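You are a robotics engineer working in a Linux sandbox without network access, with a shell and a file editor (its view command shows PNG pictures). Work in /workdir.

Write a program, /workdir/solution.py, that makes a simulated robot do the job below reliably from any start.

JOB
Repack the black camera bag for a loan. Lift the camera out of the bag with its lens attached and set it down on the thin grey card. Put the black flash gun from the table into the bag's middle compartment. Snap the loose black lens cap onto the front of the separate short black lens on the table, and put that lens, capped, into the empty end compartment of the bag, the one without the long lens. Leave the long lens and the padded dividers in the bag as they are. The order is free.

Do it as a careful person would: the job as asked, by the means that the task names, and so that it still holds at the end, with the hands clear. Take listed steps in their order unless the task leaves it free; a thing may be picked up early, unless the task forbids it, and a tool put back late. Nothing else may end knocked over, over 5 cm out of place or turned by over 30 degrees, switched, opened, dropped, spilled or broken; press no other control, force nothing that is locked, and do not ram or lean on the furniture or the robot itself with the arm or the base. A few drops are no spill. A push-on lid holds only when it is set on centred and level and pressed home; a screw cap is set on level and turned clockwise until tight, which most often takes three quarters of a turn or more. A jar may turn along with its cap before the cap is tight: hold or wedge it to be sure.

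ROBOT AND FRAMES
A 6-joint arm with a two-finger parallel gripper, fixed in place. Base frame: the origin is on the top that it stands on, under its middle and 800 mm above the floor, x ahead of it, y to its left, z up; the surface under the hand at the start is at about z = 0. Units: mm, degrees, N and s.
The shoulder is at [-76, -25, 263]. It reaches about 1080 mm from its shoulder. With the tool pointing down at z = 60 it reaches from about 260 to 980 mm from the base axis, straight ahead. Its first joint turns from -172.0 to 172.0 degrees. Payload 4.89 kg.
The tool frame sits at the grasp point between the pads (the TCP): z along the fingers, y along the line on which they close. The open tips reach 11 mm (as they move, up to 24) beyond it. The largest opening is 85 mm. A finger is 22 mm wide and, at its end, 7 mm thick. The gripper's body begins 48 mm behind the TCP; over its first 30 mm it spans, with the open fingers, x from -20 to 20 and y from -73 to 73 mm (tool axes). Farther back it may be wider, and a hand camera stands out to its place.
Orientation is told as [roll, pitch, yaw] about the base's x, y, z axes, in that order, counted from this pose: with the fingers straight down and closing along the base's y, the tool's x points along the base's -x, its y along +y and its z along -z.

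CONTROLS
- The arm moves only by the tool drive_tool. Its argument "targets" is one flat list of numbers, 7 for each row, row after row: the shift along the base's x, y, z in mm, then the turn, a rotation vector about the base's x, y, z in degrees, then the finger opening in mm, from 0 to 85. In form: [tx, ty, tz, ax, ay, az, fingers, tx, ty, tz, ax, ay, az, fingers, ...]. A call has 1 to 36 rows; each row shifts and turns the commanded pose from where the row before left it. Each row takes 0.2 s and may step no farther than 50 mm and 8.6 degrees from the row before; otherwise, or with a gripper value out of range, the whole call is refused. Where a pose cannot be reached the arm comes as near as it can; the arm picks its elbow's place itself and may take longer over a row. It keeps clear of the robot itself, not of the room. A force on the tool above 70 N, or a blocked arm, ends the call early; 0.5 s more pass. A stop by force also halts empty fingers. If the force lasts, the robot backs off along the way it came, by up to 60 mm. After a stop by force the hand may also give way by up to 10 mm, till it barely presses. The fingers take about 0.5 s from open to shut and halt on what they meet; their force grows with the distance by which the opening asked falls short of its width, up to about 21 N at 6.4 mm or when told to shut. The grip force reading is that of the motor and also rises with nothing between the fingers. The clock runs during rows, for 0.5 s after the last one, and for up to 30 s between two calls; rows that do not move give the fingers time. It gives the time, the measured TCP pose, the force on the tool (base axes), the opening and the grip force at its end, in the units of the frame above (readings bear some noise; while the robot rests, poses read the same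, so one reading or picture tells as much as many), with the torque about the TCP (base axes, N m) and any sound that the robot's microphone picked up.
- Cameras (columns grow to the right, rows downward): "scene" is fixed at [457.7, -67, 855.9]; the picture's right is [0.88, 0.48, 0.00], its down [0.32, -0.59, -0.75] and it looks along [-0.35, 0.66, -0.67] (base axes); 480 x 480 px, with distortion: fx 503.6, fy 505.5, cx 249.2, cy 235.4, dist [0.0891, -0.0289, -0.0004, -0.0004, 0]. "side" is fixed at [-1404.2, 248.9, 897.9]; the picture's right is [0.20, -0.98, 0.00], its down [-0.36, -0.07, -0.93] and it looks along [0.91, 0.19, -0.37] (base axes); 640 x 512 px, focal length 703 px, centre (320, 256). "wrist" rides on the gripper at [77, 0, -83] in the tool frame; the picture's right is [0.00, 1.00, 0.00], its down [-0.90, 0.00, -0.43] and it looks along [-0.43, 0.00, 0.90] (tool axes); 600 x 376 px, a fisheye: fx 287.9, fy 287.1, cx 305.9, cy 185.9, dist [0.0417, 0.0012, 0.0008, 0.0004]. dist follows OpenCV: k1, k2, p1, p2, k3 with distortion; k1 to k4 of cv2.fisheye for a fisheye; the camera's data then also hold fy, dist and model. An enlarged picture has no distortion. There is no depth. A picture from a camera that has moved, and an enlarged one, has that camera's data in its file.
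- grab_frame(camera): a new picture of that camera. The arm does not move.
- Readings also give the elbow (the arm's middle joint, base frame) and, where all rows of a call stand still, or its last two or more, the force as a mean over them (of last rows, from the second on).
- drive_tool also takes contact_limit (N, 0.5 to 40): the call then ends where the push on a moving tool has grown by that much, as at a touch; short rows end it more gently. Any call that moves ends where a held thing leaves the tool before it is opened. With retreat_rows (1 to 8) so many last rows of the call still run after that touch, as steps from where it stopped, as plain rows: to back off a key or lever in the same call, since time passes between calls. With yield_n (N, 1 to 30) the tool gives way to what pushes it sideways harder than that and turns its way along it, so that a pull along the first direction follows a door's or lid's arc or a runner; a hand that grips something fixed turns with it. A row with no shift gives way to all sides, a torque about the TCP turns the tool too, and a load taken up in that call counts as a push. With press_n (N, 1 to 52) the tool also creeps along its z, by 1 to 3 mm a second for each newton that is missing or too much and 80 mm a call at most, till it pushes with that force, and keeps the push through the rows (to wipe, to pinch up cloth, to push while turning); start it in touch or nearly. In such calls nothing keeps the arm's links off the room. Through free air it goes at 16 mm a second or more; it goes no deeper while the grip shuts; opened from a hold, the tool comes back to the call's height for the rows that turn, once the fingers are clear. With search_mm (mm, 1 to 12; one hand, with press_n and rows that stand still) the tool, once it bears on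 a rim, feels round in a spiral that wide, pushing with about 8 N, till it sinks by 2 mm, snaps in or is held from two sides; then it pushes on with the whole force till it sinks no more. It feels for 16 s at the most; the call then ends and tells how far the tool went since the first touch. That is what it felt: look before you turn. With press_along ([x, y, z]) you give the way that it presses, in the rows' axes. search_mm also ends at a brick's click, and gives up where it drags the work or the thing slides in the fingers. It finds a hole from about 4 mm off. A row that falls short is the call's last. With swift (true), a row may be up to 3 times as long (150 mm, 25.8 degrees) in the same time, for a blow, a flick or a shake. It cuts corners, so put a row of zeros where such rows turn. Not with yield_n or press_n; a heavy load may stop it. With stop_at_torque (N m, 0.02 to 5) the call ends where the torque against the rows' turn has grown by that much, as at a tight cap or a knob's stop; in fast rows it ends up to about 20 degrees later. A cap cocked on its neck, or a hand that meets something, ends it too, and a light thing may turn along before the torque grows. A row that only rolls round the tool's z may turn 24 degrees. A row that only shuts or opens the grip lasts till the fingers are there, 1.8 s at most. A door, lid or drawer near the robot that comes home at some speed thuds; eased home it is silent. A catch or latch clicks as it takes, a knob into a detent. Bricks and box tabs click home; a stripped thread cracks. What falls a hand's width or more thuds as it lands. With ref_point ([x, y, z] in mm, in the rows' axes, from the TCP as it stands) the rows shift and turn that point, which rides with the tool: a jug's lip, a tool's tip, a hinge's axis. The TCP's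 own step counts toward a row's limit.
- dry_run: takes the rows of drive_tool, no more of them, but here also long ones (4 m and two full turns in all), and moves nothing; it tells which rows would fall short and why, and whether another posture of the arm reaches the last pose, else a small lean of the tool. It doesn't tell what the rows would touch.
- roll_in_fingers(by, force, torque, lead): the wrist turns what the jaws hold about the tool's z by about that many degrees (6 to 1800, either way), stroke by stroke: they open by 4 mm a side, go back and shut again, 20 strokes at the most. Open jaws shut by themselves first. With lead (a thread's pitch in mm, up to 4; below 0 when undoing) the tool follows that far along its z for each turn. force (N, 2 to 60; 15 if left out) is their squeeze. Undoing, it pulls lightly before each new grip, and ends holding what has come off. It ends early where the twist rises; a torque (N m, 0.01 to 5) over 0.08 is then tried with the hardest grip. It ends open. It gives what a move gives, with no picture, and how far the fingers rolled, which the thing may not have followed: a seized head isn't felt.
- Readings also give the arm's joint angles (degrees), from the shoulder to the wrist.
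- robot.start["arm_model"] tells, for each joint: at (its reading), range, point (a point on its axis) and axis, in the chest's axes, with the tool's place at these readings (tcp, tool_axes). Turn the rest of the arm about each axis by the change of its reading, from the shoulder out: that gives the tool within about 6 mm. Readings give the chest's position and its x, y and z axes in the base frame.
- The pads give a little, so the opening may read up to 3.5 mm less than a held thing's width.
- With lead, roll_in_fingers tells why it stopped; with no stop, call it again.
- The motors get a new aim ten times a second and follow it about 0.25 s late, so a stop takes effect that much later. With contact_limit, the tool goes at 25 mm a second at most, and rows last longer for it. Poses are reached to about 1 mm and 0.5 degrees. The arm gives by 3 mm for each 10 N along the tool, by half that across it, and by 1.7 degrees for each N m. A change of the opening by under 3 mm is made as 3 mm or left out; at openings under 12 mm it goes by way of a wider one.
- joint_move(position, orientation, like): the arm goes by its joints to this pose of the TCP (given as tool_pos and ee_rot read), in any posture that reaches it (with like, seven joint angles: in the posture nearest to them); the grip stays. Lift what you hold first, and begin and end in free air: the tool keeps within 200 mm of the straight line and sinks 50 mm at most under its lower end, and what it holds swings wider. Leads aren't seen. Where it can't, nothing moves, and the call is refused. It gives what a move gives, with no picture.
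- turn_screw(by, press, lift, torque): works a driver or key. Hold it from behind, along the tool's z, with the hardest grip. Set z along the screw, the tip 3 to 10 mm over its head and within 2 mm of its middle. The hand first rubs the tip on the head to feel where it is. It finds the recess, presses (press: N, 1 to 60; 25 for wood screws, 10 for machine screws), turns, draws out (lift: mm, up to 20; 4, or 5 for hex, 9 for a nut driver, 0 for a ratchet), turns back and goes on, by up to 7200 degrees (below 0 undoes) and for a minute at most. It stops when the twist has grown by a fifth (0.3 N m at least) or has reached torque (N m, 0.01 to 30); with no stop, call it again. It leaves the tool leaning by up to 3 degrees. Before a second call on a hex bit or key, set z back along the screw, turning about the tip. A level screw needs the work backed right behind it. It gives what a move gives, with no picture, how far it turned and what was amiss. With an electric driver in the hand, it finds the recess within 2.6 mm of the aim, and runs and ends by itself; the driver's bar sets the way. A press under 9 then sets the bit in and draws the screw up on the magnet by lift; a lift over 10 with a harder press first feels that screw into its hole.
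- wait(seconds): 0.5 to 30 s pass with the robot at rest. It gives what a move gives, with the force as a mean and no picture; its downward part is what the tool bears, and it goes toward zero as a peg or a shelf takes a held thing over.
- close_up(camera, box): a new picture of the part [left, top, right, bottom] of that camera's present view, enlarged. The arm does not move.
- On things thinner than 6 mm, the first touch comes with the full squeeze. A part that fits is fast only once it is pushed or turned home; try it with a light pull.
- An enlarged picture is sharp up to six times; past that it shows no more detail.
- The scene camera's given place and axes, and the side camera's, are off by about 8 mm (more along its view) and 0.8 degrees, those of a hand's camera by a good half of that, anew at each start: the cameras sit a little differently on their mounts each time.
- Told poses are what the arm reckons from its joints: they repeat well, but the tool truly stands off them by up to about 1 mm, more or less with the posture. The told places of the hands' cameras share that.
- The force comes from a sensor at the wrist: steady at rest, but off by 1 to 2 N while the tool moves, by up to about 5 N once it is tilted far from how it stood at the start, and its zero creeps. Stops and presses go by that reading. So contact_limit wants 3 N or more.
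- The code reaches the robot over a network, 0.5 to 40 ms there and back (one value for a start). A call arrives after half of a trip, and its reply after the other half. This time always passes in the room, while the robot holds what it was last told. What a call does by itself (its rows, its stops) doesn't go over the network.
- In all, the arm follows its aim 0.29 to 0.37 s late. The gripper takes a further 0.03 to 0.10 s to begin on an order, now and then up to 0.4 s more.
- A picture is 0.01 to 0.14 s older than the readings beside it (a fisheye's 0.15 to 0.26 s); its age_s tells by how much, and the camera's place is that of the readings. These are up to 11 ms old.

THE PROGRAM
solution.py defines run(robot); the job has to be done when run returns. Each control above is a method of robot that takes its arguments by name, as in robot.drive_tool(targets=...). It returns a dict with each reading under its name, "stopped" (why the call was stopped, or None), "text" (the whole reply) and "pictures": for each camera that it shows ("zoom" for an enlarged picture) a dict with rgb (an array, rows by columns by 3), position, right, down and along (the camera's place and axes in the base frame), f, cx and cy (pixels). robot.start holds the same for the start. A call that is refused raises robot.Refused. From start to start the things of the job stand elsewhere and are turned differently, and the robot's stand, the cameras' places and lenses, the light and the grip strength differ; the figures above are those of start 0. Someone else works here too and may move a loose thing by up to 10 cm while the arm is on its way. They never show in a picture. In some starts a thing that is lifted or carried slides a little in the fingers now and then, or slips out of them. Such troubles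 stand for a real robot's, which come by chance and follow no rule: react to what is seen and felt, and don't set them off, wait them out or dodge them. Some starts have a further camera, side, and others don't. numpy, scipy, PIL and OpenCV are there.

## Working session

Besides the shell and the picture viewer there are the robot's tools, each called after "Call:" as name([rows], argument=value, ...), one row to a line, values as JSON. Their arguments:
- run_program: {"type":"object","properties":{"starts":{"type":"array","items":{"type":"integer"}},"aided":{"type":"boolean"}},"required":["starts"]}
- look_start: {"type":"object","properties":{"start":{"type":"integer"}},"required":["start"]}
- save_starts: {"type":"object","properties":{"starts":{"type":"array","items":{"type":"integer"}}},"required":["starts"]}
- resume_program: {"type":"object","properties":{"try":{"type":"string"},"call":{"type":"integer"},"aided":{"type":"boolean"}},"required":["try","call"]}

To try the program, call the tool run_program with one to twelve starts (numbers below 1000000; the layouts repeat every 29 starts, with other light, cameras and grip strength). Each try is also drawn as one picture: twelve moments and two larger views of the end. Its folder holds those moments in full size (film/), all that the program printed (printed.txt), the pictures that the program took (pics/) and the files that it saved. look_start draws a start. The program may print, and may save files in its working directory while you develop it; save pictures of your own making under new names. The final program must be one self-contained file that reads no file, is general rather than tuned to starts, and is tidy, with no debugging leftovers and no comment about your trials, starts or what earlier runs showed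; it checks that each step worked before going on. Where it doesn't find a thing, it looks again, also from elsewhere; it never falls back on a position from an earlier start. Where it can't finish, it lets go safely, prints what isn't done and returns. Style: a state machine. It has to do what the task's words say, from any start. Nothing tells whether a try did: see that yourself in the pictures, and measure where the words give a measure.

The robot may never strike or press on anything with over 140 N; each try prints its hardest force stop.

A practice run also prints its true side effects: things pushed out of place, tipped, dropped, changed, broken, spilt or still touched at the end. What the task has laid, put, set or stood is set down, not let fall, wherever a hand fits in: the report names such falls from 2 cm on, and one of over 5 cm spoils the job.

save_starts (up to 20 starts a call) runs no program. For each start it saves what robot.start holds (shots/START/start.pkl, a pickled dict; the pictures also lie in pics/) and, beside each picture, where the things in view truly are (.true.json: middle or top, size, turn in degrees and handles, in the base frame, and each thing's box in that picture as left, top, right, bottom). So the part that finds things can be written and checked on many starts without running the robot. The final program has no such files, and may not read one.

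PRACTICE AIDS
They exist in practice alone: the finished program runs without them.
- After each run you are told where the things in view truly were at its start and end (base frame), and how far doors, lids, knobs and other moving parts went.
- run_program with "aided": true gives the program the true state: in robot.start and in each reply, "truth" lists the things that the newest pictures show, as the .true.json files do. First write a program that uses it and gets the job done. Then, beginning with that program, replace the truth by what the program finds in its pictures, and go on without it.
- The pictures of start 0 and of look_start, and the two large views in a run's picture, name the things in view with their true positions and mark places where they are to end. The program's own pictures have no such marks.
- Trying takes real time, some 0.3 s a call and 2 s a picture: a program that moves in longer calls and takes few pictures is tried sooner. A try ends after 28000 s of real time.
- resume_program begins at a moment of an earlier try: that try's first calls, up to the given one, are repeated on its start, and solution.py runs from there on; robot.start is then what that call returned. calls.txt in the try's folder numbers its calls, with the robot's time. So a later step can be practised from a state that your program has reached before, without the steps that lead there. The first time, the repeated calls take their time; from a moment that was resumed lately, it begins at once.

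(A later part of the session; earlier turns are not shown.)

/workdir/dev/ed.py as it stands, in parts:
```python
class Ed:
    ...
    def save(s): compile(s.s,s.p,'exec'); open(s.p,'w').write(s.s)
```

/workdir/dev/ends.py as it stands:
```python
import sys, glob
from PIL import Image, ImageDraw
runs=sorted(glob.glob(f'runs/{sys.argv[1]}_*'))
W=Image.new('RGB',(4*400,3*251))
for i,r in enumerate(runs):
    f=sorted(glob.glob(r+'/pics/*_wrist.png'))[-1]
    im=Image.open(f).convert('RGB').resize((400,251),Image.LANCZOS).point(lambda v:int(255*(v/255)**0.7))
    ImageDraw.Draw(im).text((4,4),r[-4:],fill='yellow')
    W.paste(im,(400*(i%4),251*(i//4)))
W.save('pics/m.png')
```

Call:
run_program(starts=[3066,3067,3068,3069,3070,3071,3072,3073,3074,3075,3076,3077])

```text
start 3066: the program ran to its end; ended at 318 s after 161 calls; force stops 0; side effects: none; picture: runs/063_start3066/film.png
truly, at the start (base frame, mm): reflex camera middle [758.0, 380.0, 74.0], turned 176.0 degrees; grey card middle [385.0, 452.0, 1.0], turned -123.0 degrees; flash gun middle [649.0, 647.0, 30.0], turned -101.0 degrees; fixed telephoto lens middle [404.0, 123.0, 42.0], turned 9.0 degrees; right bag compartment top [704.0, 240.0, 12.0], turned -135.0 degrees; zip pull middle [661.0, 179.0, 231.0], turned -129.0 degrees; zip pull middle [588.0, 288.0, 60.0], turned 146.0 degrees; card door middle [736.0, 391.0, 136.0], turned to -0.0 degrees (shut 0.0, open 120.0)
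truly, at the end (base frame, mm): reflex camera middle [370.0, 463.0, 64.0], turned 153.0 degrees; grey card middle [385.0, 452.0, 1.0], turned -123.0 degrees; flash gun middle [819.0, 326.0, 41.0], turned 68.0 degrees; fixed telephoto lens middle [719.0, 258.0, 53.0], turned 1.0 degrees; right bag compartment top [704.0, 240.0, 11.0], turned -135.0 degrees; tablet strap middle [873.0, 276.0, 196.0], its own corners [[858.0, 308.0, 127.0], [829.0, 273.0, 127.0], [884.0, 249.0, 259.0], [921.0, 270.0, 268.0]], 57% lying open; zip pull middle [661.0, 179.0, 230.0], turned -129.0 degrees; zip pull middle [747.0, 159.0, 205.0], turned -115.0 degrees; camera bag middle [816.0, 342.0, 138.0]; fifty-five millimetre lens cap middle [719.0, 258.0, 98.0], turned -144.0 degrees; right padded divider middle [765.0, 307.0, 77.0], turned -135.0 degrees; zip pull middle [960.0, 465.0, 233.0], turned 36.0 degrees; flash battery door middle [828.0, 317.0, 72.0], turned to -0.0 degrees (shut 0.0, open 120.0); right divider tab middle [700.0, 364.0, 75.0], turned to -0.0 degrees (shut -70.0, open 70.0); focus ring middle [719.0, 258.0, 62.0], turned to 0.2 degrees (shut 0.0, open 150.0); right divider front hook tape middle [694.0, 374.0, 75.0], turned to 0.0 degrees (shut -25.0, open 25.0)
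truly, parts that move: card door turns from 0 (shut) to 120 (open) degrees: -0 at the start, -0 to -0 on the way, -0 at the end; battery door turns from 0 (shut) to 110 (open) degrees: 0 at the start, 0 to 0 on the way, 0 at the end; mode dial turns from 0 (shut) to 180 (open) degrees: 0 at the start, 0 to 0 on the way, 0 at the end; right divider tab turns from -70 (shut) to 70 (open) degrees: 0 at the start, -0.6 to 0 on the way, -0 at the end; focus ring turns from 0 (shut) to 150 (open) degrees: 0 at the start, 0 to 1.6 on the way, 0.2 at the end; fixed telephoto aperture ring turns from 0 (shut) to 45 (open) degrees: 0 at the start, 0 to 0.1 on the way, 0 at the end; zoom ring turns from 0 (shut) to 70 (open) degrees: 0 at the start, 0 to 0 on the way, 0 at the end; battery door latch slides from 0 (shut) to 4 (open) mm: 0 at the start, 0 to 0 on the way, 0 at the end
Setback in STOW_LENS: the short lens slipped out of the fingers
Setback in STAND_LENS: the short lens slipped out of the fingers
Setback in LIFT_CAMERA: the camera slipped out of the fingers
The bag is repacked.

start 3067: the program ran to its end; ended at 198 s after 94 calls; force stops 0; side effects: none; picture: runs/063_start3067/film.png
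truly, at the start (base frame, mm): reflex camera middle [793.0, 416.0, 74.0], turned 176.0 degrees; grey card middle [361.0, 482.0, 1.0], turned -57.0 degrees; flash gun middle [685.0, 682.0, 30.0], turned -101.0 degrees; fixed telephoto lens middle [465.0, 129.0, 42.0], turned -79.0 degrees; zip pull middle [696.0, 214.0, 231.0], turned -129.0 degrees; zip pull middle [783.0, 194.0, 205.0], turned -115.0 degrees; zip pull middle [624.0, 324.0, 60.0], turned 146.0 degrees; card door middle [771.0, 427.0, 136.0], turned to -0.0 degrees (shut 0.0, open 120.0); battery door middle [765.0, 386.0, 115.0], turned to 0.0 degrees (shut 0.0, open 110.0); zip pull middle [637.0, 226.0, 49.0], turned -136.0 degrees; right divider tab middle [736.0, 399.0, 76.0], turned to 0.0 degrees (shut -70.0, open 70.0); camera bag middle [851.0, 378.0, 138.0]; tablet strap middle [908.0, 312.0, 196.0], its own corners [[894.0, 343.0, 128.0], [864.0, 309.0, 128.0], [919.0, 284.0, 259.0], [956.0, 306.0, 268.0]], 55% lying open; right padded divider middle [801.0, 343.0, 78.0], turned -135.0 degrees; focus ring middle [465.0, 129.0, 51.0], turned to 0.0 degrees (shut 0.0, open 150.0)
truly, at the end (base frame, mm): reflex camera middle [339.0, 468.0, 66.0], turned -144.0 degrees; grey card middle [361.0, 482.0, 1.0], turned -57.0 degrees; flash gun middle [829.0, 380.0, 41.0], turned 74.0 degrees; fixed telephoto lens middle [756.0, 293.0, 53.0], turned -74.0 degrees; tablet strap middle [908.0, 312.0, 196.0], its own corners [[894.0, 343.0, 127.0], [864.0, 309.0, 127.0], [919.0, 284.0, 259.0], [956.0, 305.0, 268.0]], 57% lying open; zip pull middle [696.0, 214.0, 230.0], turned -129.0 degrees; zip pull middle [783.0, 194.0, 205.0], turned -115.0 degrees; camera bag middle [851.0, 377.0, 138.0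]; fifty-five millimetre lens cap middle [756.0, 293.0, 98.0], turned -130.0 degrees; right padded divider middle [801.0, 343.0, 77.0], turned -135.0 degrees; zip pull middle [996.0, 500.0, 233.0], turned 36.0 degrees; flash battery door middle [839.0, 371.0, 72.0], turned to -0.0 degrees (shut 0.0, open 120.0); right divider tab middle [736.0, 399.0, 75.0], turned to -0.1 degrees (shut -70.0, open 70.0); right divider front hook tape middle [729.0, 410.0, 75.0], turned to 0.1 degrees (shut -25.0, open 25.0); focus ring middle [756.0, 293.0, 62.0], turned to 2.0 degrees (shut 0.0, open 150.0); left padded divider middle [877.0, 425.0, 77.0], turned -135.0 degrees
truly, parts that move: card door turns from 0 (shut) to 120 (open) degrees: -0 at the start, -0 to -0 on the way, -0 at the end; battery door turns from 0 (shut) to 110 (open) degrees: 0 at the start, 0 to 0 on the way, 0 at the end; right divider tab turns from -70 (shut) to 70 (open) degrees: 0 at the start, -0.6 to 0 on the way, -0.1 at the end; focus ring turns from 0 (shut) to 150 (open) degrees: 0 at the start, 0 to 2 on the way, 2 at the end; zoom ring turns from 0 (shut) to 70 (open) degrees: 0 at the start, 0 to 0 on the way, 0 at the end; mode dial turns from 0 (shut) to 180 (open) degrees: 0 at the start, 0 to 0 on the way, 0 at the end; fixed telephoto aperture ring turns from 0 (shut) to 45 (open) degrees: 0 at the start, 0 to 0 on the way, 0 at the end; zoom sleeve slides from 0 (shut) to -30 (open) mm: -0 at the start, -0.3 to -0 on the way, -0.3 at the end
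The bag is repacked.

start 3068: the program ran to its end; ended at 192 s after 96 calls; force stops 0; side effects: none; picture: runs/063_start3068/film.png
truly, at the start (base frame, mm): reflex camera middle [267.0, 805.0, 74.0], turned -139.0 degrees; grey card middle [29.0, 636.0, 1.0], turned -92.0 degrees; flash gun middle [2.0, 917.0, 30.0], turned -56.0 degrees; fixed telephoto lens middle [265.0, 416.0, 42.0], turned 45.0 degrees
truly, at the end (base frame, mm): reflex camera middle [13.0, 632.0, 64.0], turned -157.0 degrees; grey card middle [29.0, 636.0, 1.0], turned -92.0 degrees; flash gun middle [320.0, 806.0, 41.0], turned 124.0 degrees; fixed telephoto lens middle [327.0, 692.0, 53.0], turned 33.0 degrees; tablet strap middle [422.0, 813.0, 196.0], its own corners [[389.0, 824.0, 128.0], [393.0, 779.0, 128.0], [449.0, 801.0, 259.0], [460.0, 842.0, 268.0]], 55% lying open; zip pull middle [340.0, 594.0, 231.0], turned -84.0 degrees; zip pull middle [416.0, 641.0, 205.0], turned -70.0 degrees; camera bag middle [335.0, 819.0, 138.0]; fifty-five millimetre lens cap middle [327.0, 692.0, 98.0], turned -103.0 degrees; right padded divider middle [324.0, 758.0, 77.0], turned -90.0 degrees; zip pull middle [350.0, 1008.0, 234.0], turned 81.0 degrees; flash battery door middle [333.0, 806.0, 73.0], turned to -0.0 degrees (shut 0.0, open 120.0); right divider tab middle [238.0, 752.0, 75.0], turned to -0.2 degrees (shut -70.0, open 70.0); focus ring middle [327.0, 692.0, 62.0], turned to 0.0 degrees (shut 0.0, open 150.0); right divider front hook tape middle [226.0, 755.0, 75.0], turned to 0.2 degrees (shut -25.0, open 25.0); left padded divider middle [320.0, 871.0, 77.0], turned -90.0 degrees
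truly, parts that move: card door turns from 0 (shut) to 120 (open) degrees: -0 at the start, -0 to -0 on the way, -0 at the end; battery door turns from 0 (shut) to 110 (open) degrees: 0 at the start, 0 to 0 on the way, 0 at the end; right divider tab turns from -70 (shut) to 70 (open) degrees: 0 at the start, -3.3 to 0 on the way, -0.2 at the end; zoom ring turns from 0 (shut) to 70 (open) degrees: 0 at the start, 0 to 0 on the way, 0 at the end; mode dial turns from 0 (shut) to 180 (open) degrees: 0 at the start, 0 to 0 on the way, 0 at the end; focus ring turns from 0 (shut) to 150 (open) degrees: 0 at the start, 0 to 0 on the way, 0 at the end; fixed telephoto aperture ring turns from 0 (shut) to 45 (open) degrees: 0 at the start, 0 to 0 on the way, 0 at the end; zoom sleeve slides from 0 (shut) to -30 (open) mm: -0 at the start, -0.3 to -0 on the way, -0.3 at the end
The bag is repacked.

start 3069: the program ran to its end; ended at 193 s after 96 calls; force stops 0; side effects: none; picture: runs/063_start3069/film.png
truly, at the start (base frame, mm): reflex camera middle [758.0, 380.0, 74.0], turned 176.0 degrees; grey card middle [479.0, 590.0, 1.0], turned 134.0 degrees; flash gun middle [649.0, 647.0, 30.0], turned -101.0 degrees; fixed telephoto lens middle [441.0, 112.0, 42.0], turned -174.0 degrees; right bag compartment top [704.0, 240.0, 12.0], turned -135.0 degrees; zip pull middle [661.0, 179.0, 231.0], turned -129.0 degrees; zip pull middle [747.0, 159.0, 205.0], turned -115.0 degrees; zip pull middle [601.0, 191.0, 49.0], turned -136.0 degrees; zip pull middle [588.0, 288.0, 60.0], turned 146.0 degrees; tablet strap middle [873.0, 276.0, 196.0], its own corners [[858.0, 308.0, 128.0], [829.0, 273.0, 128.0], [884.0, 249.0, 259.0], [921.0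, 270.0, 268.0]], 55% lying open; battery door middle [729.0, 351.0, 115.0], turned to 0.0 degrees (shut 0.0, open 110.0); card door middle [736.0, 391.0, 136.0], turned to -0.0 degrees (shut 0.0, open 120.0); focus ring middle [441.0, 112.0, 51.0], turned to 0.0 degrees (shut 0.0, open 150.0)
truly, at the end (base frame, mm): reflex camera middle [459.0, 567.0, 64.0], turned -126.0 degrees; grey card middle [479.0, 590.0, 1.0], turned 134.0 degrees; flash gun middle [817.0, 324.0, 41.0], turned 63.0 degrees; fixed telephoto lens middle [720.0, 259.0, 53.0], turned -174.0 degrees; right bag compartment top [703.0, 240.0, 11.0], turned -135.0 degrees; tablet strap middle [873.0, 276.0, 196.0], its own corners [[858.0, 308.0, 127.0], [829.0, 273.0, 127.0], [884.0, 249.0, 259.0], [921.0, 270.0, 268.0]], 54% lying open; zip pull middle [661.0, 179.0, 230.0], turned -129.0 degrees; zip pull middle [747.0, 159.0, 205.0], turned -115.0 degrees; camera bag middle [816.0, 342.0, 138.0]; fifty-five millimetre lens cap middle [720.0, 259.0, 98.0], turned -128.0 degrees; right padded divider middle [765.0, 307.0, 77.0], turned -135.0 degrees; zip pull middle [960.0, 465.0, 233.0], turned 36.0 degrees; flash battery door middle [827.0, 315.0, 72.0], turned to -0.0 degrees (shut 0.0, open 120.0); right divider tab middle [700.0, 364.0, 75.0], turned to 0.1 degrees (shut -70.0, open 70.0); focus ring middle [720.0, 259.0, 62.0], turned to 0.5 degrees (shut 0.0, open 150.0); right divider front hook tape middle [694.0, 374.0, 75.0], turned to -0.1 degrees (shut -25.0, open 25.0)
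truly, parts that move: battery door turns from 0 (shut) to 110 (open) degrees: 0 at the start, 0 to 0 on the way, 0 at the end; card door turns from 0 (shut) to 120 (open) degrees: -0 at the start, -0 to -0 on the way, -0 at the end; focus ring turns from 0 (shut) to 150 (open) degrees: 0 at the start, 0 to 0.5 on the way, 0.5 at the end; mode dial turns from 0 (shut) to 180 (open) degrees: 0 at the start, 0 to 0 on the way, 0 at the end; right divider tab turns from -70 (shut) to 70 (open) degrees: 0 at the start, -3.3 to 0.1 on the way, 0.1 at the end; zoom ring turns from 0 (shut) to 70 (open) degrees: 0 at the start, 0 to 0.2 on the way, 0 at the end; fixed telephoto aperture ring turns from 0 (shut) to 45 (open) degrees: 0 at the start, 0 to 0 on the way, 0 at the end; flash lock wheel turns from 0 (shut) to 120 (open) degrees: 0 at the start, 0 to 0 on the way, -0 at the end
The bag is repacked.

start 3070: the program ran to its end; ended at 314 s after 157 calls; force stops 0; side effects: none; picture: runs/063_start3070/film.png
truly, at the start (base frame, mm): reflex camera middle [758.0, 380.0, 74.0], turned 176.0 degrees; grey card middle [313.0, 423.0, 1.0], turned -135.0 degrees; flash gun middle [649.0, 647.0, 30.0], turned -101.0 degrees; fixed telephoto lens middle [424.0, 138.0, 42.0], turned 13.0 degrees; right bag compartment top [704.0, 240.0, 12.0], turned -135.0 degrees
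truly, at the end (base frame, mm): reflex camera middle [293.0, 432.0, 64.0], turned 157.0 degrees; grey card middle [313.0, 423.0, 1.0], turned -135.0 degrees; flash gun middle [819.0, 324.0, 41.0], turned 60.0 degrees; fixed telephoto lens middle [719.0, 258.0, 53.0], turned -2.0 degrees; right bag compartment top [704.0, 240.0, 11.0], turned -135.0 degrees; tablet strap middle [873.0, 276.0, 196.0], its own corners [[858.0, 308.0, 127.0], [829.0, 273.0, 127.0], [884.0, 249.0, 259.0], [921.0, 270.0, 268.0]], 57% lying open; zip pull middle [661.0, 179.0, 230.0], turned -129.0 degrees; zip pull middle [747.0, 159.0, 205.0], turned -115.0 degrees; camera bag middle [816.0, 342.0, 138.0]; fifty-five millimetre lens cap middle [719.0, 258.0, 98.0], turned -150.0 degrees; right padded divider middle [765.0, 307.0, 77.0], turned -135.0 degrees; zip pull middle [960.0, 465.0, 233.0], turned 36.0 degrees; flash battery door middle [827.0, 314.0, 72.0], turned to -0.0 degrees (shut 0.0, open 120.0); right divider tab middle [701.0, 363.0, 75.0], turned to -0.0 degrees (shut -70.0, open 70.0); focus ring middle [719.0, 258.0, 62.0], turned to 2.1 degrees (shut 0.0, open 150.0); right divider front hook tape middle [694.0, 374.0, 75.0], turned to 0.0 degrees (shut -25.0, open 25.0)
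truly, parts that move: card door turns from 0 (shut) to 120 (open) degrees: -0 at the start, -0 to -0 on the way, -0 at the end; battery door turns from 0 (shut) to 110 (open) degrees: 0 at the start, 0 to 0 on the way, 0 at the end; mode dial turns from 0 (shut) to 180 (open) degrees: 0 at the start, 0 to 0 on the way, 0 at the end; right divider tab turns from -70 (shut) to 70 (open) degrees: 0 at the start, -1.3 to 0 on the way, -0 at the end; zoom ring turns from 0 (shut) to 70 (open) degrees: 0 at the start, 0 to 0.1 on the way, 0.1 at the end; focus ring turns from 0 (shut) to 150 (open) degrees: 0 at the start, 0 to 2.4 on the way, 2.1 at the end; fixed telephoto aperture ring turns from 0 (shut) to 45 (open) degrees: 0 at the start, 0 to 0 on the way, 0 at the end; flash lock wheel turns from 0 (shut) to 120 (open) degrees: 0 at the start, 0 to 0 on the way, -0 at the end
Setback in STOW_LENS: the short lens slipped out of the fingers
Setback in STOW_LENS: the short lens slipped out of the fingers
Setback in LIFT_CAMERA: the camera slipped out of the fingers
The bag is repacked.

start 3071: the program ran to its end; ended at 188 s after 96 calls; force stops 0; side effects: none; picture: runs/063_start3071/film.png
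truly, at the start (base frame, mm): reflex camera middle [793.0, 416.0, 74.0], turned 176.0 degrees; grey card middle [310.0, 431.0, 1.0], turned -15.0 degrees; flash gun middle [685.0, 682.0, 30.0], turned -101.0 degrees; fixed telephoto lens middle [466.0, 156.0, 42.0], turned 57.0 degrees
truly, at the end (base frame, mm): reflex camera middle [304.0, 414.0, 64.0], turned -98.0 degrees; grey card middle [310.0, 431.0, 1.0], turned -15.0 degrees; flash gun middle [853.0, 359.0, 41.0], turned 67.0 degrees; fixed telephoto lens middle [755.0, 294.0, 53.0], turned 60.0 degrees; tablet strap middle [908.0, 312.0, 196.0], its own corners [[894.0, 343.0, 127.0], [864.0, 309.0, 127.0], [919.0, 284.0, 259.0], [956.0, 306.0, 268.0]], 57% lying open; zip pull middle [696.0, 214.0, 230.0], turned -129.0 degrees; zip pull middle [783.0, 194.0, 205.0], turned -115.0 degrees; camera bag middle [851.0, 377.0, 138.0]; fifty-five millimetre lens cap middle [755.0, 294.0, 98.0], turned -131.0 degrees; right padded divider middle [801.0, 343.0, 77.0], turned -135.0 degrees; zip pull middle [996.0, 501.0, 233.0], turned 36.0 degrees; flash battery door middle [863.0, 351.0, 72.0], turned to -0.0 degrees (shut 0.0, open 120.0); right divider tab middle [736.0, 399.0, 75.0], turned to 0.1 degrees (shut -70.0, open 70.0); focus ring middle [755.0, 294.0, 62.0], turned to 0.0 degrees (shut 0.0, open 150.0); right divider front hook tape middle [729.0, 410.0, 75.0], turned to -0.1 degrees (shut -25.0, open 25.0); left padded divider middle [877.0, 425.0, 77.0], turned -135.0 degrees
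truly, parts that move: card door turns from 0 (shut) to 120 (open) degrees: -0 at the start, -0 to -0 on the way, -0 at the end; camera power switch turns from 0 (shut) to 35 (open) degrees: 0 at the start, 0 to 0 on the way, 0 at the end; shutter button slides from 0 (shut) to 2 (open) mm: -0 at the start, -0 to -0 on the way, -0 at the end; right divider tab turns from -70 (shut) to 70 (open) degrees: 0 at the start, -1.6 to 0.1 on the way, 0.1 at the end; battery door turns from 0 (shut) to 110 (open) degrees: 0 at the start, 0 to 0 on the way, 0 at the end; mode dial turns from 0 (shut) to 180 (open) degrees: 0 at the start, 0 to 0 on the way, 0 at the end; focus ring turns from 0 (shut) to 150 (open) degrees: 0 at the start, 0 to 0 on the way, 0 at the end; fixed telephoto aperture ring turns from 0 (shut) to 45 (open) degrees: 0 at the start, 0 to 0 on the way, 0 at the end
The bag is repacked.

start 3072: the program ran to its end; ended at 195 s after 96 calls; force stops 0; side effects: none; picture: runs/063_start3072/film.png
truly, at the start (base frame, mm): reflex camera middle [793.0, 416.0, 74.0], turned 176.0 degrees; grey card middle [310.0, 428.0, 1.0], turned -78.0 degrees; flash gun middle [685.0, 682.0, 30.0], turned -101.0 degrees; fixed telephoto lens middle [498.0, 181.0, 42.0], turned -28.0 degrees
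truly, at the end (base frame, mm): reflex camera middle [294.0, 423.0, 64.0], turned -158.0 degrees; grey card middle [310.0, 428.0, 1.0], turned -78.0 degrees; flash gun middle [854.0, 360.0, 41.0], turned 68.0 degrees; fixed telephoto lens middle [753.0, 294.0, 53.0], turned -18.0 degrees; tablet strap middle [908.0, 312.0, 196.0], its own corners [[893.0, 343.0, 127.0], [864.0, 309.0, 127.0], [919.0, 284.0, 259.0], [956.0, 306.0, 268.0]], 55% lying open; zip pull middle [696.0, 214.0, 230.0], turned -129.0 degrees; zip pull middle [783.0, 194.0, 205.0], turned -115.0 degrees; camera bag middle [851.0, 378.0, 138.0]; fifty-five millimetre lens cap middle [753.0, 294.0, 98.0], turned -125.0 degrees; right padded divider middle [801.0, 343.0, 77.0], turned -135.0 degrees; zip pull middle [996.0, 501.0, 233.0], turned 36.0 degrees; flash battery door middle [863.0, 351.0, 72.0], turned to -0.0 degrees (shut 0.0, open 120.0); right divider tab middle [736.0, 399.0, 75.0], turned to 0.2 degrees (shut -70.0, open 70.0); focus ring middle [753.0, 294.0, 62.0], turned to 0.0 degrees (shut 0.0, open 150.0); right divider front hook tape middle [729.0, 410.0, 75.0], turned to -0.2 degrees (shut -25.0, open 25.0); left padded divider middle [877.0, 425.0, 77.0], turned -135.0 degrees
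truly, parts that move: card door turns from 0 (shut) to 120 (open) degrees: -0 at the start, -0 to -0 on the way, -0 at the end; battery door turns from 0 (shut) to 110 (open) degrees: 0 at the start, 0 to 0 on the way, 0 at the end; zoom ring turns from 0 (shut) to 70 (open) degrees: 0 at the start, 0 to 0 on the way, 0 at the end; zoom sleeve slides from 0 (shut) to -30 (open) mm: -0 at the start, -0.3 to -0 on the way, -0.3 at the end; mode dial turns from 0 (shut) to 180 (open) degrees: 0 at the start, 0 to 0 on the way, 0 at the end; right divider tab turns from -70 (shut) to 70 (open) degrees: 0 at the start, -3.3 to 0.2 on the way, 0.2 at the end; focus ring turns from 0 (shut) to 150 (open) degrees: 0 at the start, 0 to 0.1 on the way, 0 at the end; fixed telephoto aperture ring turns from 0 (shut) to 45 (open) degrees: 0 at the start, 0 to 0 on the way, 0 at the end
The bag is repacked.

start 3073: the program ran to its end; ended at 196 s after 96 calls; force stops 0; side effects: none; picture: runs/063_start3073/film.png
truly, at the start (base frame, mm): reflex camera middle [758.0, 380.0, 74.0], turned 176.0 degrees; grey card middle [385.0, 475.0, 1.0], turned 132.0 degrees; flash gun middle [649.0, 647.0, 30.0], turned -101.0 degrees; fixed telephoto lens middle [438.0, 73.0, 42.0], turned -178.0 degrees; zip pull middle [661.0, 179.0, 231.0], turned -129.0 degrees; zip pull middle [747.0, 159.0, 205.0], turned -115.0 degrees
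truly, at the end (base frame, mm): reflex camera middle [373.0, 463.0, 64.0], turned -129.0 degrees; grey card middle [385.0, 475.0, 1.0], turned 132.0 degrees; flash gun middle [798.0, 341.0, 41.0], turned 72.0 degrees; fixed telephoto lens middle [720.0, 258.0, 53.0], turned -174.0 degrees; tablet strap middle [873.0, 276.0, 196.0], its own corners [[858.0, 308.0, 127.0], [829.0, 273.0, 127.0], [884.0, 249.0, 259.0], [921.0, 270.0, 268.0]], 55% lying open; zip pull middle [661.0, 179.0, 230.0], turned -129.0 degrees; zip pull middle [747.0, 159.0, 205.0], turned -115.0 degrees; camera bag middle [816.0, 342.0, 138.0]; fifty-five millimetre lens cap middle [720.0, 258.0, 98.0], turned -132.0 degrees; right padded divider middle [765.0, 307.0, 77.0], turned -135.0 degrees; zip pull middle [960.0, 465.0, 233.0], turned 36.0 degrees; flash battery door middle [808.0, 332.0, 73.0], turned to -0.0 degrees (shut 0.0, open 120.0); right divider tab middle [701.0, 364.0, 75.0], turned to 0.1 degrees (shut -70.0, open 70.0); focus ring middle [720.0, 258.0, 62.0], turned to 0.0 degrees (shut 0.0, open 150.0); right divider front hook tape middle [694.0, 374.0, 75.0], turned to -0.1 degrees (shut -25.0, open 25.0); left padded divider middle [842.0, 390.0, 77.0], turned -135.0 degrees
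truly, parts that move: card door turns from 0 (shut) to 120 (open) degrees: -0 at the start, -0 to -0 on the way, -0 at the end; battery door turns from 0 (shut) to 110 (open) degrees: 0 at the start, 0 to 0 on the way, 0 at the end; right divider tab turns from -70 (shut) to 70 (open) degrees: 0 at the start, -1.7 to 0.1 on the way, 0.1 at the end; zoom ring turns from 0 (shut) to 70 (open) degrees: 0 at the start, 0 to 0 on the way, 0 at the end; mode dial turns from 0 (shut) to 180 (open) degrees: 0 at the start, 0 to 0 on the way, 0 at the end; focus ring turns from 0 (shut) to 150 (open) degrees: 0 at the start, 0 to 0 on the way, 0 at the end; fixed telephoto aperture ring turns from 0 (shut) to 45 (open) degrees: 0 at the start, 0 to 0 on the way, 0 at the end; flash lock wheel turns from 0 (shut) to 120 (open) degrees: 0 at the start, 0 to 0 on the way, 0 at the end
The bag is repacked.

start 3074: the program ran to its end; ended at 180 s after 94 calls; force stops 0; side effects: none; picture: runs/063_start3074/film.png
truly, at the start (base frame, mm): reflex camera middle [267.0, 805.0, 74.0], turned -139.0 degrees; grey card middle [52.0, 722.0, 1.0], turned 179.0 degrees; flash gun middle [2.0, 917.0, 30.0], turned -56.0 degrees; fixed telephoto lens middle [261.0, 385.0, 42.0], turned 111.0 degrees; zip pull middle [341.0, 593.0, 231.0], turned -84.0 degrees; zip pull middle [416.0, 641.0, 205.0], turned -70.0 degrees; zip pull middle [290.0, 560.0, 49.0], turned -91.0 degrees; focus ring middle [261.0, 385.0, 51.0], turned to 0.0 degrees (shut 0.0, open 150.0); tablet strap middle [422.0, 813.0, 196.0], its own corners [[389.0, 824.0, 128.0], [393.0, 779.0, 128.0], [449.0, 801.0, 259.0], [460.0, 842.0, 268.0]], 55% lying open; zip pull middle [212.0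, 620.0, 60.0], turned -169.0 degrees; battery door middle [268.0, 764.0, 115.0], turned to 0.0 degrees (shut 0.0, open 110.0); camera bag middle [335.0, 819.0, 138.0]
truly, at the end (base frame, mm): reflex camera middle [53.0, 704.0, 64.0], turned -82.0 degrees; grey card middle [52.0, 722.0, 1.0], turned 179.0 degrees; flash gun middle [349.0, 808.0, 41.0], turned 105.0 degrees; fixed telephoto lens middle [326.0, 690.0, 53.0], turned 115.0 degrees; tablet strap middle [422.0, 813.0, 196.0], its own corners [[389.0, 824.0, 127.0], [393.0, 779.0, 127.0], [450.0, 801.0, 259.0], [460.0, 842.0, 268.0]], 57% lying open; zip pull middle [341.0, 594.0, 230.0], turned -84.0 degrees; zip pull middle [416.0, 641.0, 205.0], turned -70.0 degrees; camera bag middle [335.0, 819.0, 138.0]; fifty-five millimetre lens cap middle [326.0, 690.0, 98.0], turned -85.0 degrees; right padded divider middle [324.0, 758.0, 77.0], turned -90.0 degrees; zip pull middle [350.0, 1008.0, 233.0], turned 81.0 degrees; flash battery door middle [362.0, 808.0, 72.0], turned to -0.0 degrees (shut 0.0, open 120.0); right divider tab middle [238.0, 752.0, 75.0], turned to -0.0 degrees (shut -70.0, open 70.0); focus ring middle [326.0, 690.0, 62.0], turned to 0.8 degrees (shut 0.0, open 150.0); right divider front hook tape middle [226.0, 755.0, 75.0], turned to 0.0 degrees (shut -25.0, open 25.0); left padded divider middle [320.0, 871.0, 77.0], turned -90.0 degrees
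truly, parts that move: focus ring turns from 0 (shut) to 150 (open) degrees: 0 at the start, 0 to 0.8 on the way, 0.8 at the end; battery door turns from 0 (shut) to 110 (open) degrees: 0 at the start, 0 to 0 on the way, 0 at the end; card door turns from 0 (shut) to 120 (open) degrees: -0 at the start, -0 to -0 on the way, -0 at the end; camera power switch turns from 0 (shut) to 35 (open) degrees: 0 at the start, 0 to 0 on the way, 0 at the end; shutter button slides from 0 (shut) to 2 (open) mm: -0 at the start, -0 to -0 on the way, -0 at the end; right divider tab turns from -70 (shut) to 70 (open) degrees: 0 at the start, -1.2 to 0 on the way, -0 at the end; mode dial turns from 0 (shut) to 180 (open) degrees: 0 at the start, 0 to 0 on the way, 0 at the end; fixed telephoto aperture ring turns from 0 (shut) to 45 (open) degrees: 0 at the start, 0 to 0 on the way, 0 at the end
The bag is repacked.

start 3075: the program ran to its end; ended at 191 s after 96 calls; force stops 0; side effects: none; picture: runs/063_start3075/film.png
truly, at the start (base frame, mm): reflex camera middle [793.0, 416.0, 74.0], turned 176.0 degrees; grey card middle [463.0, 585.0, 1.0], turned 170.0 degrees; flash gun middle [685.0, 682.0, 30.0], turned -101.0 degrees; fixed telephoto lens middle [519.0, 156.0, 42.0], turned 179.0 degrees; zip pull middle [696.0, 214.0, 231.0], turned -129.0 degrees
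truly, at the end (base frame, mm): reflex camera middle [462.0, 568.0, 64.0], turned -92.0 degrees; grey card middle [463.0, 585.0, 1.0], turned 170.0 degrees; flash gun middle [854.0, 361.0, 41.0], turned 68.0 degrees; fixed telephoto lens middle [753.0, 294.0, 53.0], turned 167.0 degrees; tablet strap middle [908.0, 312.0, 196.0], its own corners [[894.0, 343.0, 127.0], [864.0, 309.0, 127.0], [919.0, 284.0, 259.0], [956.0, 306.0, 268.0]], 55% lying open; zip pull middle [696.0, 214.0, 230.0], turned -129.0 degrees; zip pull middle [783.0, 194.0, 205.0], turned -115.0 degrees; camera bag middle [851.0, 378.0, 138.0]; fifty-five millimetre lens cap middle [753.0, 294.0, 98.0], turned -146.0 degrees; right padded divider middle [801.0, 343.0, 77.0], turned -135.0 degrees; zip pull middle [996.0, 501.0, 233.0], turned 36.0 degrees; flash battery door middle [864.0, 352.0, 72.0], turned to -0.0 degrees (shut 0.0, open 120.0); right divider tab middle [736.0, 399.0, 75.0], turned to -0.1 degrees (shut -70.0, open 70.0); right divider front hook tape middle [729.0, 409.0, 75.0], turned to 0.1 degrees (shut -25.0, open 25.0); focus ring middle [753.0, 294.0, 62.0], turned to 0.0 degrees (shut 0.0, open 150.0); left padded divider middle [877.0, 425.0, 77.0], turned -135.0 degrees
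truly, parts that move: card door turns from 0 (shut) to 120 (open) degrees: -0 at the start, -0 to -0 on the way, -0 at the end; battery door turns from 0 (shut) to 110 (open) degrees: 0 at the start, 0 to 0 on the way, 0 at the end; right divider tab turns from -70 (shut) to 70 (open) degrees: 0 at the start, -2.1 to 0 on the way, -0.1 at the end; zoom ring turns from 0 (shut) to 70 (open) degrees: 0 at the start, 0 to 0 on the way, 0 at the end; mode dial turns from 0 (shut) to 180 (open) degrees: 0 at the start, 0 to 0 on the way, 0 at the end; focus ring turns from 0 (shut) to 150 (open) degrees: 0 at the start, 0 to 0 on the way, 0 at the end; fixed telephoto aperture ring turns from 0 (shut) to 45 (open) degrees: 0 at the start, 0 to 0 on the way, 0 at the end; zoom sleeve slides from 0 (shut) to -30 (open) mm: -0 at the start, -0.3 to -0 on the way, -0.3 at the end
The bag is repacked.

start 3076: the program ran to its end; ended at 189 s after 94 calls; force stops 0; side effects: none; picture: runs/063_start3076/film.png
truly, at the start (base frame, mm): reflex camera middle [267.0, 805.0, 74.0], turned -139.0 degrees; grey card middle [6.0, 704.0, 1.0], turned 55.0 degrees; flash gun middle [2.0, 917.0, 30.0], turned -56.0 degrees; fixed telephoto lens middle [227.0, 419.0, 42.0], turned 11.0 degrees; zip pull middle [341.0, 593.0, 231.0], turned -84.0 degrees; zip pull middle [416.0, 641.0, 205.0], turned -70.0 degrees
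truly, at the end (base frame, mm): reflex camera middle [21.0, 695.0, 64.0], turned -24.0 degrees; grey card middle [6.0, 704.0, 1.0], turned 55.0 degrees; flash gun middle [341.0, 807.0, 41.0], turned 107.0 degrees; fixed telephoto lens middle [325.0, 693.0, 53.0], turned 14.0 degrees; tablet strap middle [422.0, 813.0, 196.0], its own corners [[389.0, 824.0, 127.0], [393.0, 779.0, 127.0], [450.0, 801.0, 259.0], [460.0, 842.0, 268.0]], 57% lying open; zip pull middle [341.0, 594.0, 230.0], turned -84.0 degrees; zip pull middle [416.0, 641.0, 205.0], turned -70.0 degrees; camera bag middle [335.0, 819.0, 138.0]; fifty-five millimetre lens cap middle [325.0, 693.0, 98.0], turned -87.0 degrees; right padded divider middle [324.0, 758.0, 77.0], turned -90.0 degrees; zip pull middle [350.0, 1008.0, 233.0], turned 81.0 degrees; flash battery door middle [354.0, 808.0, 73.0], turned to -0.0 degrees (shut 0.0, open 120.0); right divider tab middle [238.0, 752.0, 75.0], turned to -0.0 degrees (shut -70.0, open 70.0); focus ring middle [325.0, 693.0, 62.0], turned to 0.0 degrees (shut 0.0, open 150.0); right divider front hook tape middle [226.0, 755.0, 75.0], turned to 0.0 degrees (shut -25.0, open 25.0); left padded divider middle [320.0, 871.0, 77.0], turned -90.0 degrees
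truly, parts that move: card door turns from 0 (shut) to 120 (open) degrees: -0 at the start, -0 to -0 on the way, -0 at the end; battery door turns from 0 (shut) to 110 (open) degrees: 0 at the start, 0 to 0 on the way, 0 at the end; camera power switch turns from 0 (shut) to 35 (open) degrees: 0 at the start, 0 to 0 on the way, 0 at the end; mode dial turns from 0 (shut) to 180 (open) degrees: 0 at the start, 0 to 0 on the way, 0 at the end; right divider tab turns from -70 (shut) to 70 (open) degrees: 0 at the start, -0.3 to 0 on the way, -0 at the end; zoom ring turns from 0 (shut) to 70 (open) degrees: 0 at the start, 0 to 0 on the way, 0 at the end; focus ring turns from 0 (shut) to 150 (open) degrees: 0 at the start, 0 to 0 on the way, 0 at the end; fixed telephoto aperture ring turns from 0 (shut) to 45 (open) degrees: 0 at the start, 0 to 0 on the way, 0 at the end
The bag is repacked.

start 3077: the program ran to its end; ended at 210 s after 106 calls; force stops 0; side effects: none; picture: runs/063_start3077/film.png
truly, at the start (base frame, mm): reflex camera middle [793.0, 416.0, 74.0], turned 176.0 degrees; grey card middle [509.0, 540.0, 1.0], turned 81.0 degrees; flash gun middle [685.0, 682.0, 30.0], turned -101.0 degrees; fixed telephoto lens middle [491.0, 129.0, 42.0], turned -78.0 degrees; zip pull middle [696.0, 214.0, 231.0], turned -129.0 degrees
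truly, at the end (base frame, mm): reflex camera middle [491.0, 545.0, 64.0], turned 178.0 degrees; grey card middle [509.0, 540.0, 1.0], turned 81.0 degrees; flash gun middle [843.0, 368.0, 41.0], turned 64.0 degrees; fixed telephoto lens middle [752.0, 292.0, 53.0], turned -72.0 degrees; tablet strap middle [908.0, 312.0, 195.0], its own corners [[894.0, 343.0, 127.0], [864.0, 309.0, 127.0], [919.0, 284.0, 259.0], [956.0, 305.0, 268.0]], 57% lying open; zip pull middle [696.0, 214.0, 230.0], turned -129.0 degrees; zip pull middle [783.0, 194.0, 205.0], turned -115.0 degrees; camera bag middle [851.0, 377.0, 138.0]; fifty-five millimetre lens cap middle [752.0, 292.0, 97.0], turned -129.0 degrees; right padded divider middle [801.0, 343.0, 77.0], turned -135.0 degrees; zip pull middle [996.0, 500.0, 233.0], turned 36.0 degrees; flash battery door middle [852.0, 359.0, 72.0], turned to -0.0 degrees (shut 0.0, open 120.0); right divider tab middle [736.0, 399.0, 75.0], turned to 0.1 degrees (shut -70.0, open 70.0); right divider front hook tape middle [729.0, 410.0, 75.0], turned to -0.1 degrees (shut -25.0, open 25.0); focus ring middle [752.0, 292.0, 62.0], turned to 0.6 degrees (shut 0.0, open 150.0); left padded divider middle [877.0, 425.0, 77.0], turned -135.0 degrees
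truly, parts that move: card door turns from 0 (shut) to 120 (open) degrees: -0 at the start, -0 to -0 on the way, -0 at the end; battery door turns from 0 (shut) to 110 (open) degrees: 0 at the start, 0 to 0 on the way, 0 at the end; camera power switch turns from 0 (shut) to 35 (open) degrees: 0 at the start, 0 to 0 on the way, 0 at the end; mode dial turns from 0 (shut) to 180 (open) degrees: 0 at the start, 0 to 0 on the way, 0 at the end; right divider tab turns from -70 (shut) to 70 (open) degrees: 0 at the start, -2.8 to 0.1 on the way, 0.1 at the end; focus ring turns from 0 (shut) to 150 (open) degrees: 0 at the start, 0 to 1.1 on the way, 0.6 at the end; fixed telephoto aperture ring turns from 0 (shut) to 45 (open) degrees: 0 at the start, 0 to 0 on the way, 0 at the end; zoom ring turns from 0 (shut) to 70 (open) degrees: 0 at the start, 0 to 0 on the way, 0 at the end
Setback in STOW_FLASH: the flash gun slipped out of the fingers
The bag is repacked.
```

```bash
cd /workdir && cmp solution.py dev/good_062.py && cmp solution.py runs/063_start3077/solution.py && echo "solution.py is the tested build" && python3 dev/ends.py 063 && python3 - <<'E'
import glob
from PIL import Image
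fs=sorted(glob.glob('runs/063_start3067/pics/*_wrist.png'))
print(fs[-8:])
W=Image.new('RGB',(1680,480))
for i,f in enumerate(fs[-6:-4]): W.paste(Image.open(f).convert('RGB'),(600*i,50))
W.paste(Image.open(sorted(glob.glob('runs/063_start3067/film/*.png'))[-1]).convert('RGB').resize((480,480)),(1200,0))
W.point(lambda v:int(255*(v/255)**0.7)).save('pics/m2.png')
E
grep -h Setback runs/062_*/printed.txt runs/063_*/printed.txt | sort | uniq -c; grep -l Setback runs/062_*/printed.txt runs/063_*/printed.txt; grep -h -c "The bag is repacked" runs/062_*/printed.txt runs/063_*/printed.txt | sort | uniq -c; grep -n "open(\|truth\|self\.dev\|print(" solution.py
```

```text
solution.py is the tested build
['runs/063_start3067/pics/074_wrist.png', 'runs/063_start3067/pics/077_wrist.png', 'runs/063_start3067/pics/088_wrist.png', 'runs/063_start3067/pics/095_wrist.png', 'runs/063_start3067/pics/098_wrist.png', 'runs/063_start3067/pics/100_wrist.png', 'runs/063_start3067/pics/103_wrist.png', 'runs/063_start3067/pics/118_wrist.png']
      3 Setback in LIFT_CAMERA: the camera slipped out of the fingers
      2 Setback in SEAT_CAP: the lens cap slipped out of the fingers
      1 Setback in STAND_LENS: the short lens slipped out of the fingers
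      1 Setback in STOW_FLASH: the flash gun slipped out of the fingers
      6 Setback in STOW_LENS: the short lens slipped out of the fingers
runs/062_start3054/printed.txt
runs/062_start3055/printed.txt
runs/062_start3056/printed.txt
runs/062_start3060/printed.txt
runs/063_start3066/printed.txt
runs/063_start3070/printed.txt
runs/063_start3077/printed.txt
     24 1
1484:                print(f'While letting go: {trouble}')
1496:                print(f'Setback in {state.name}: {trouble}')
1499:        print('Not done: ' + '; '.join(undone) if undone else 'The bag is repacked.')
```

View /workdir/pics/m.png

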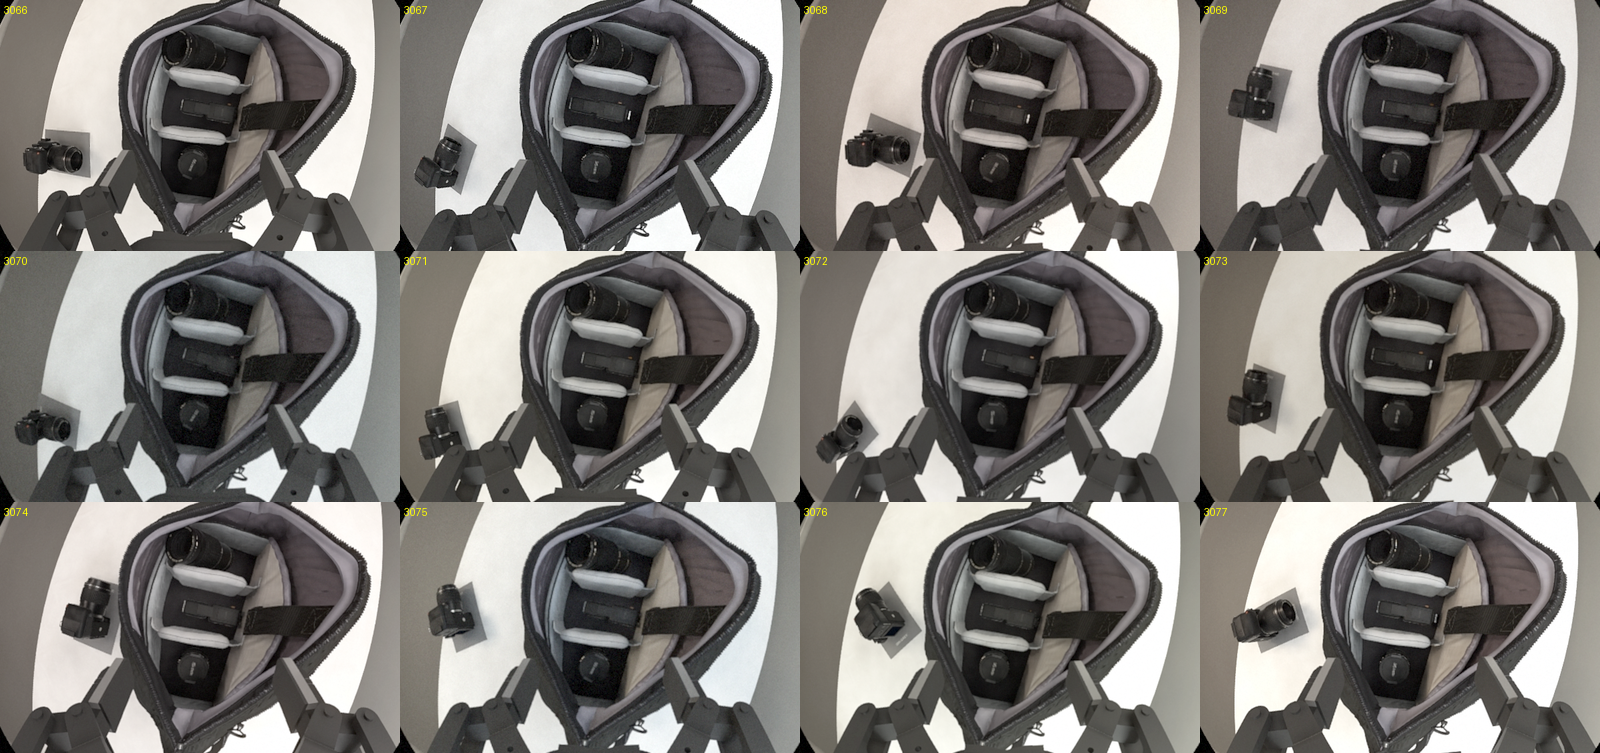

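View /workdir/pics/m2.png

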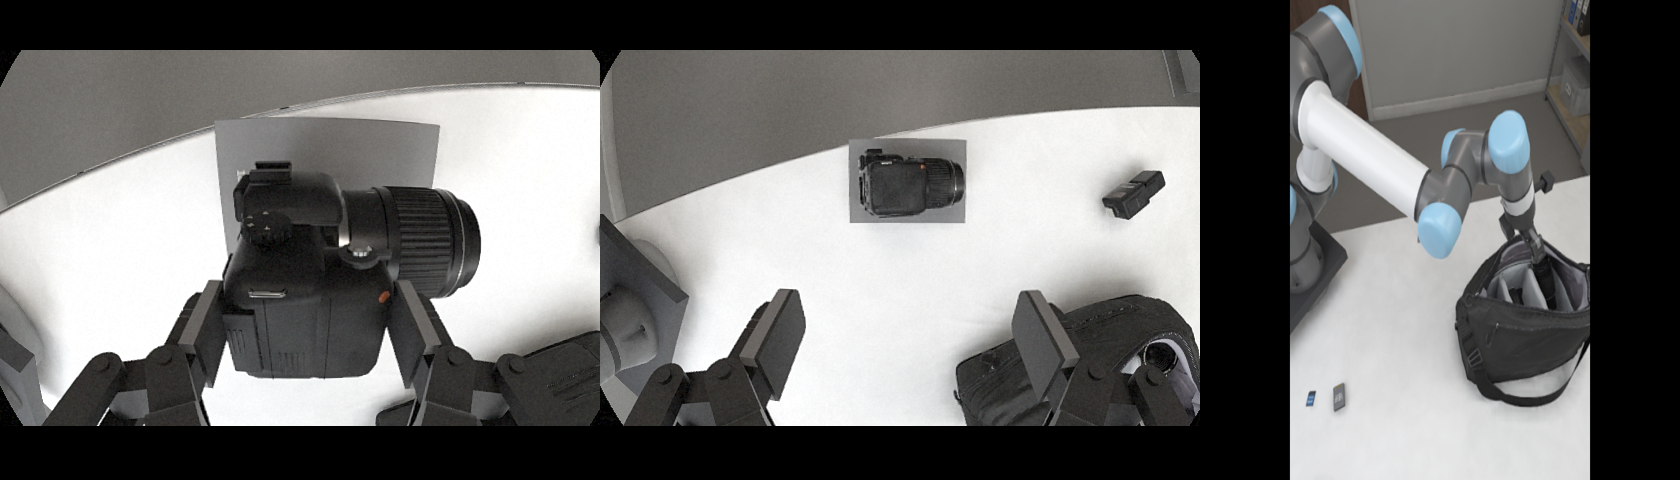

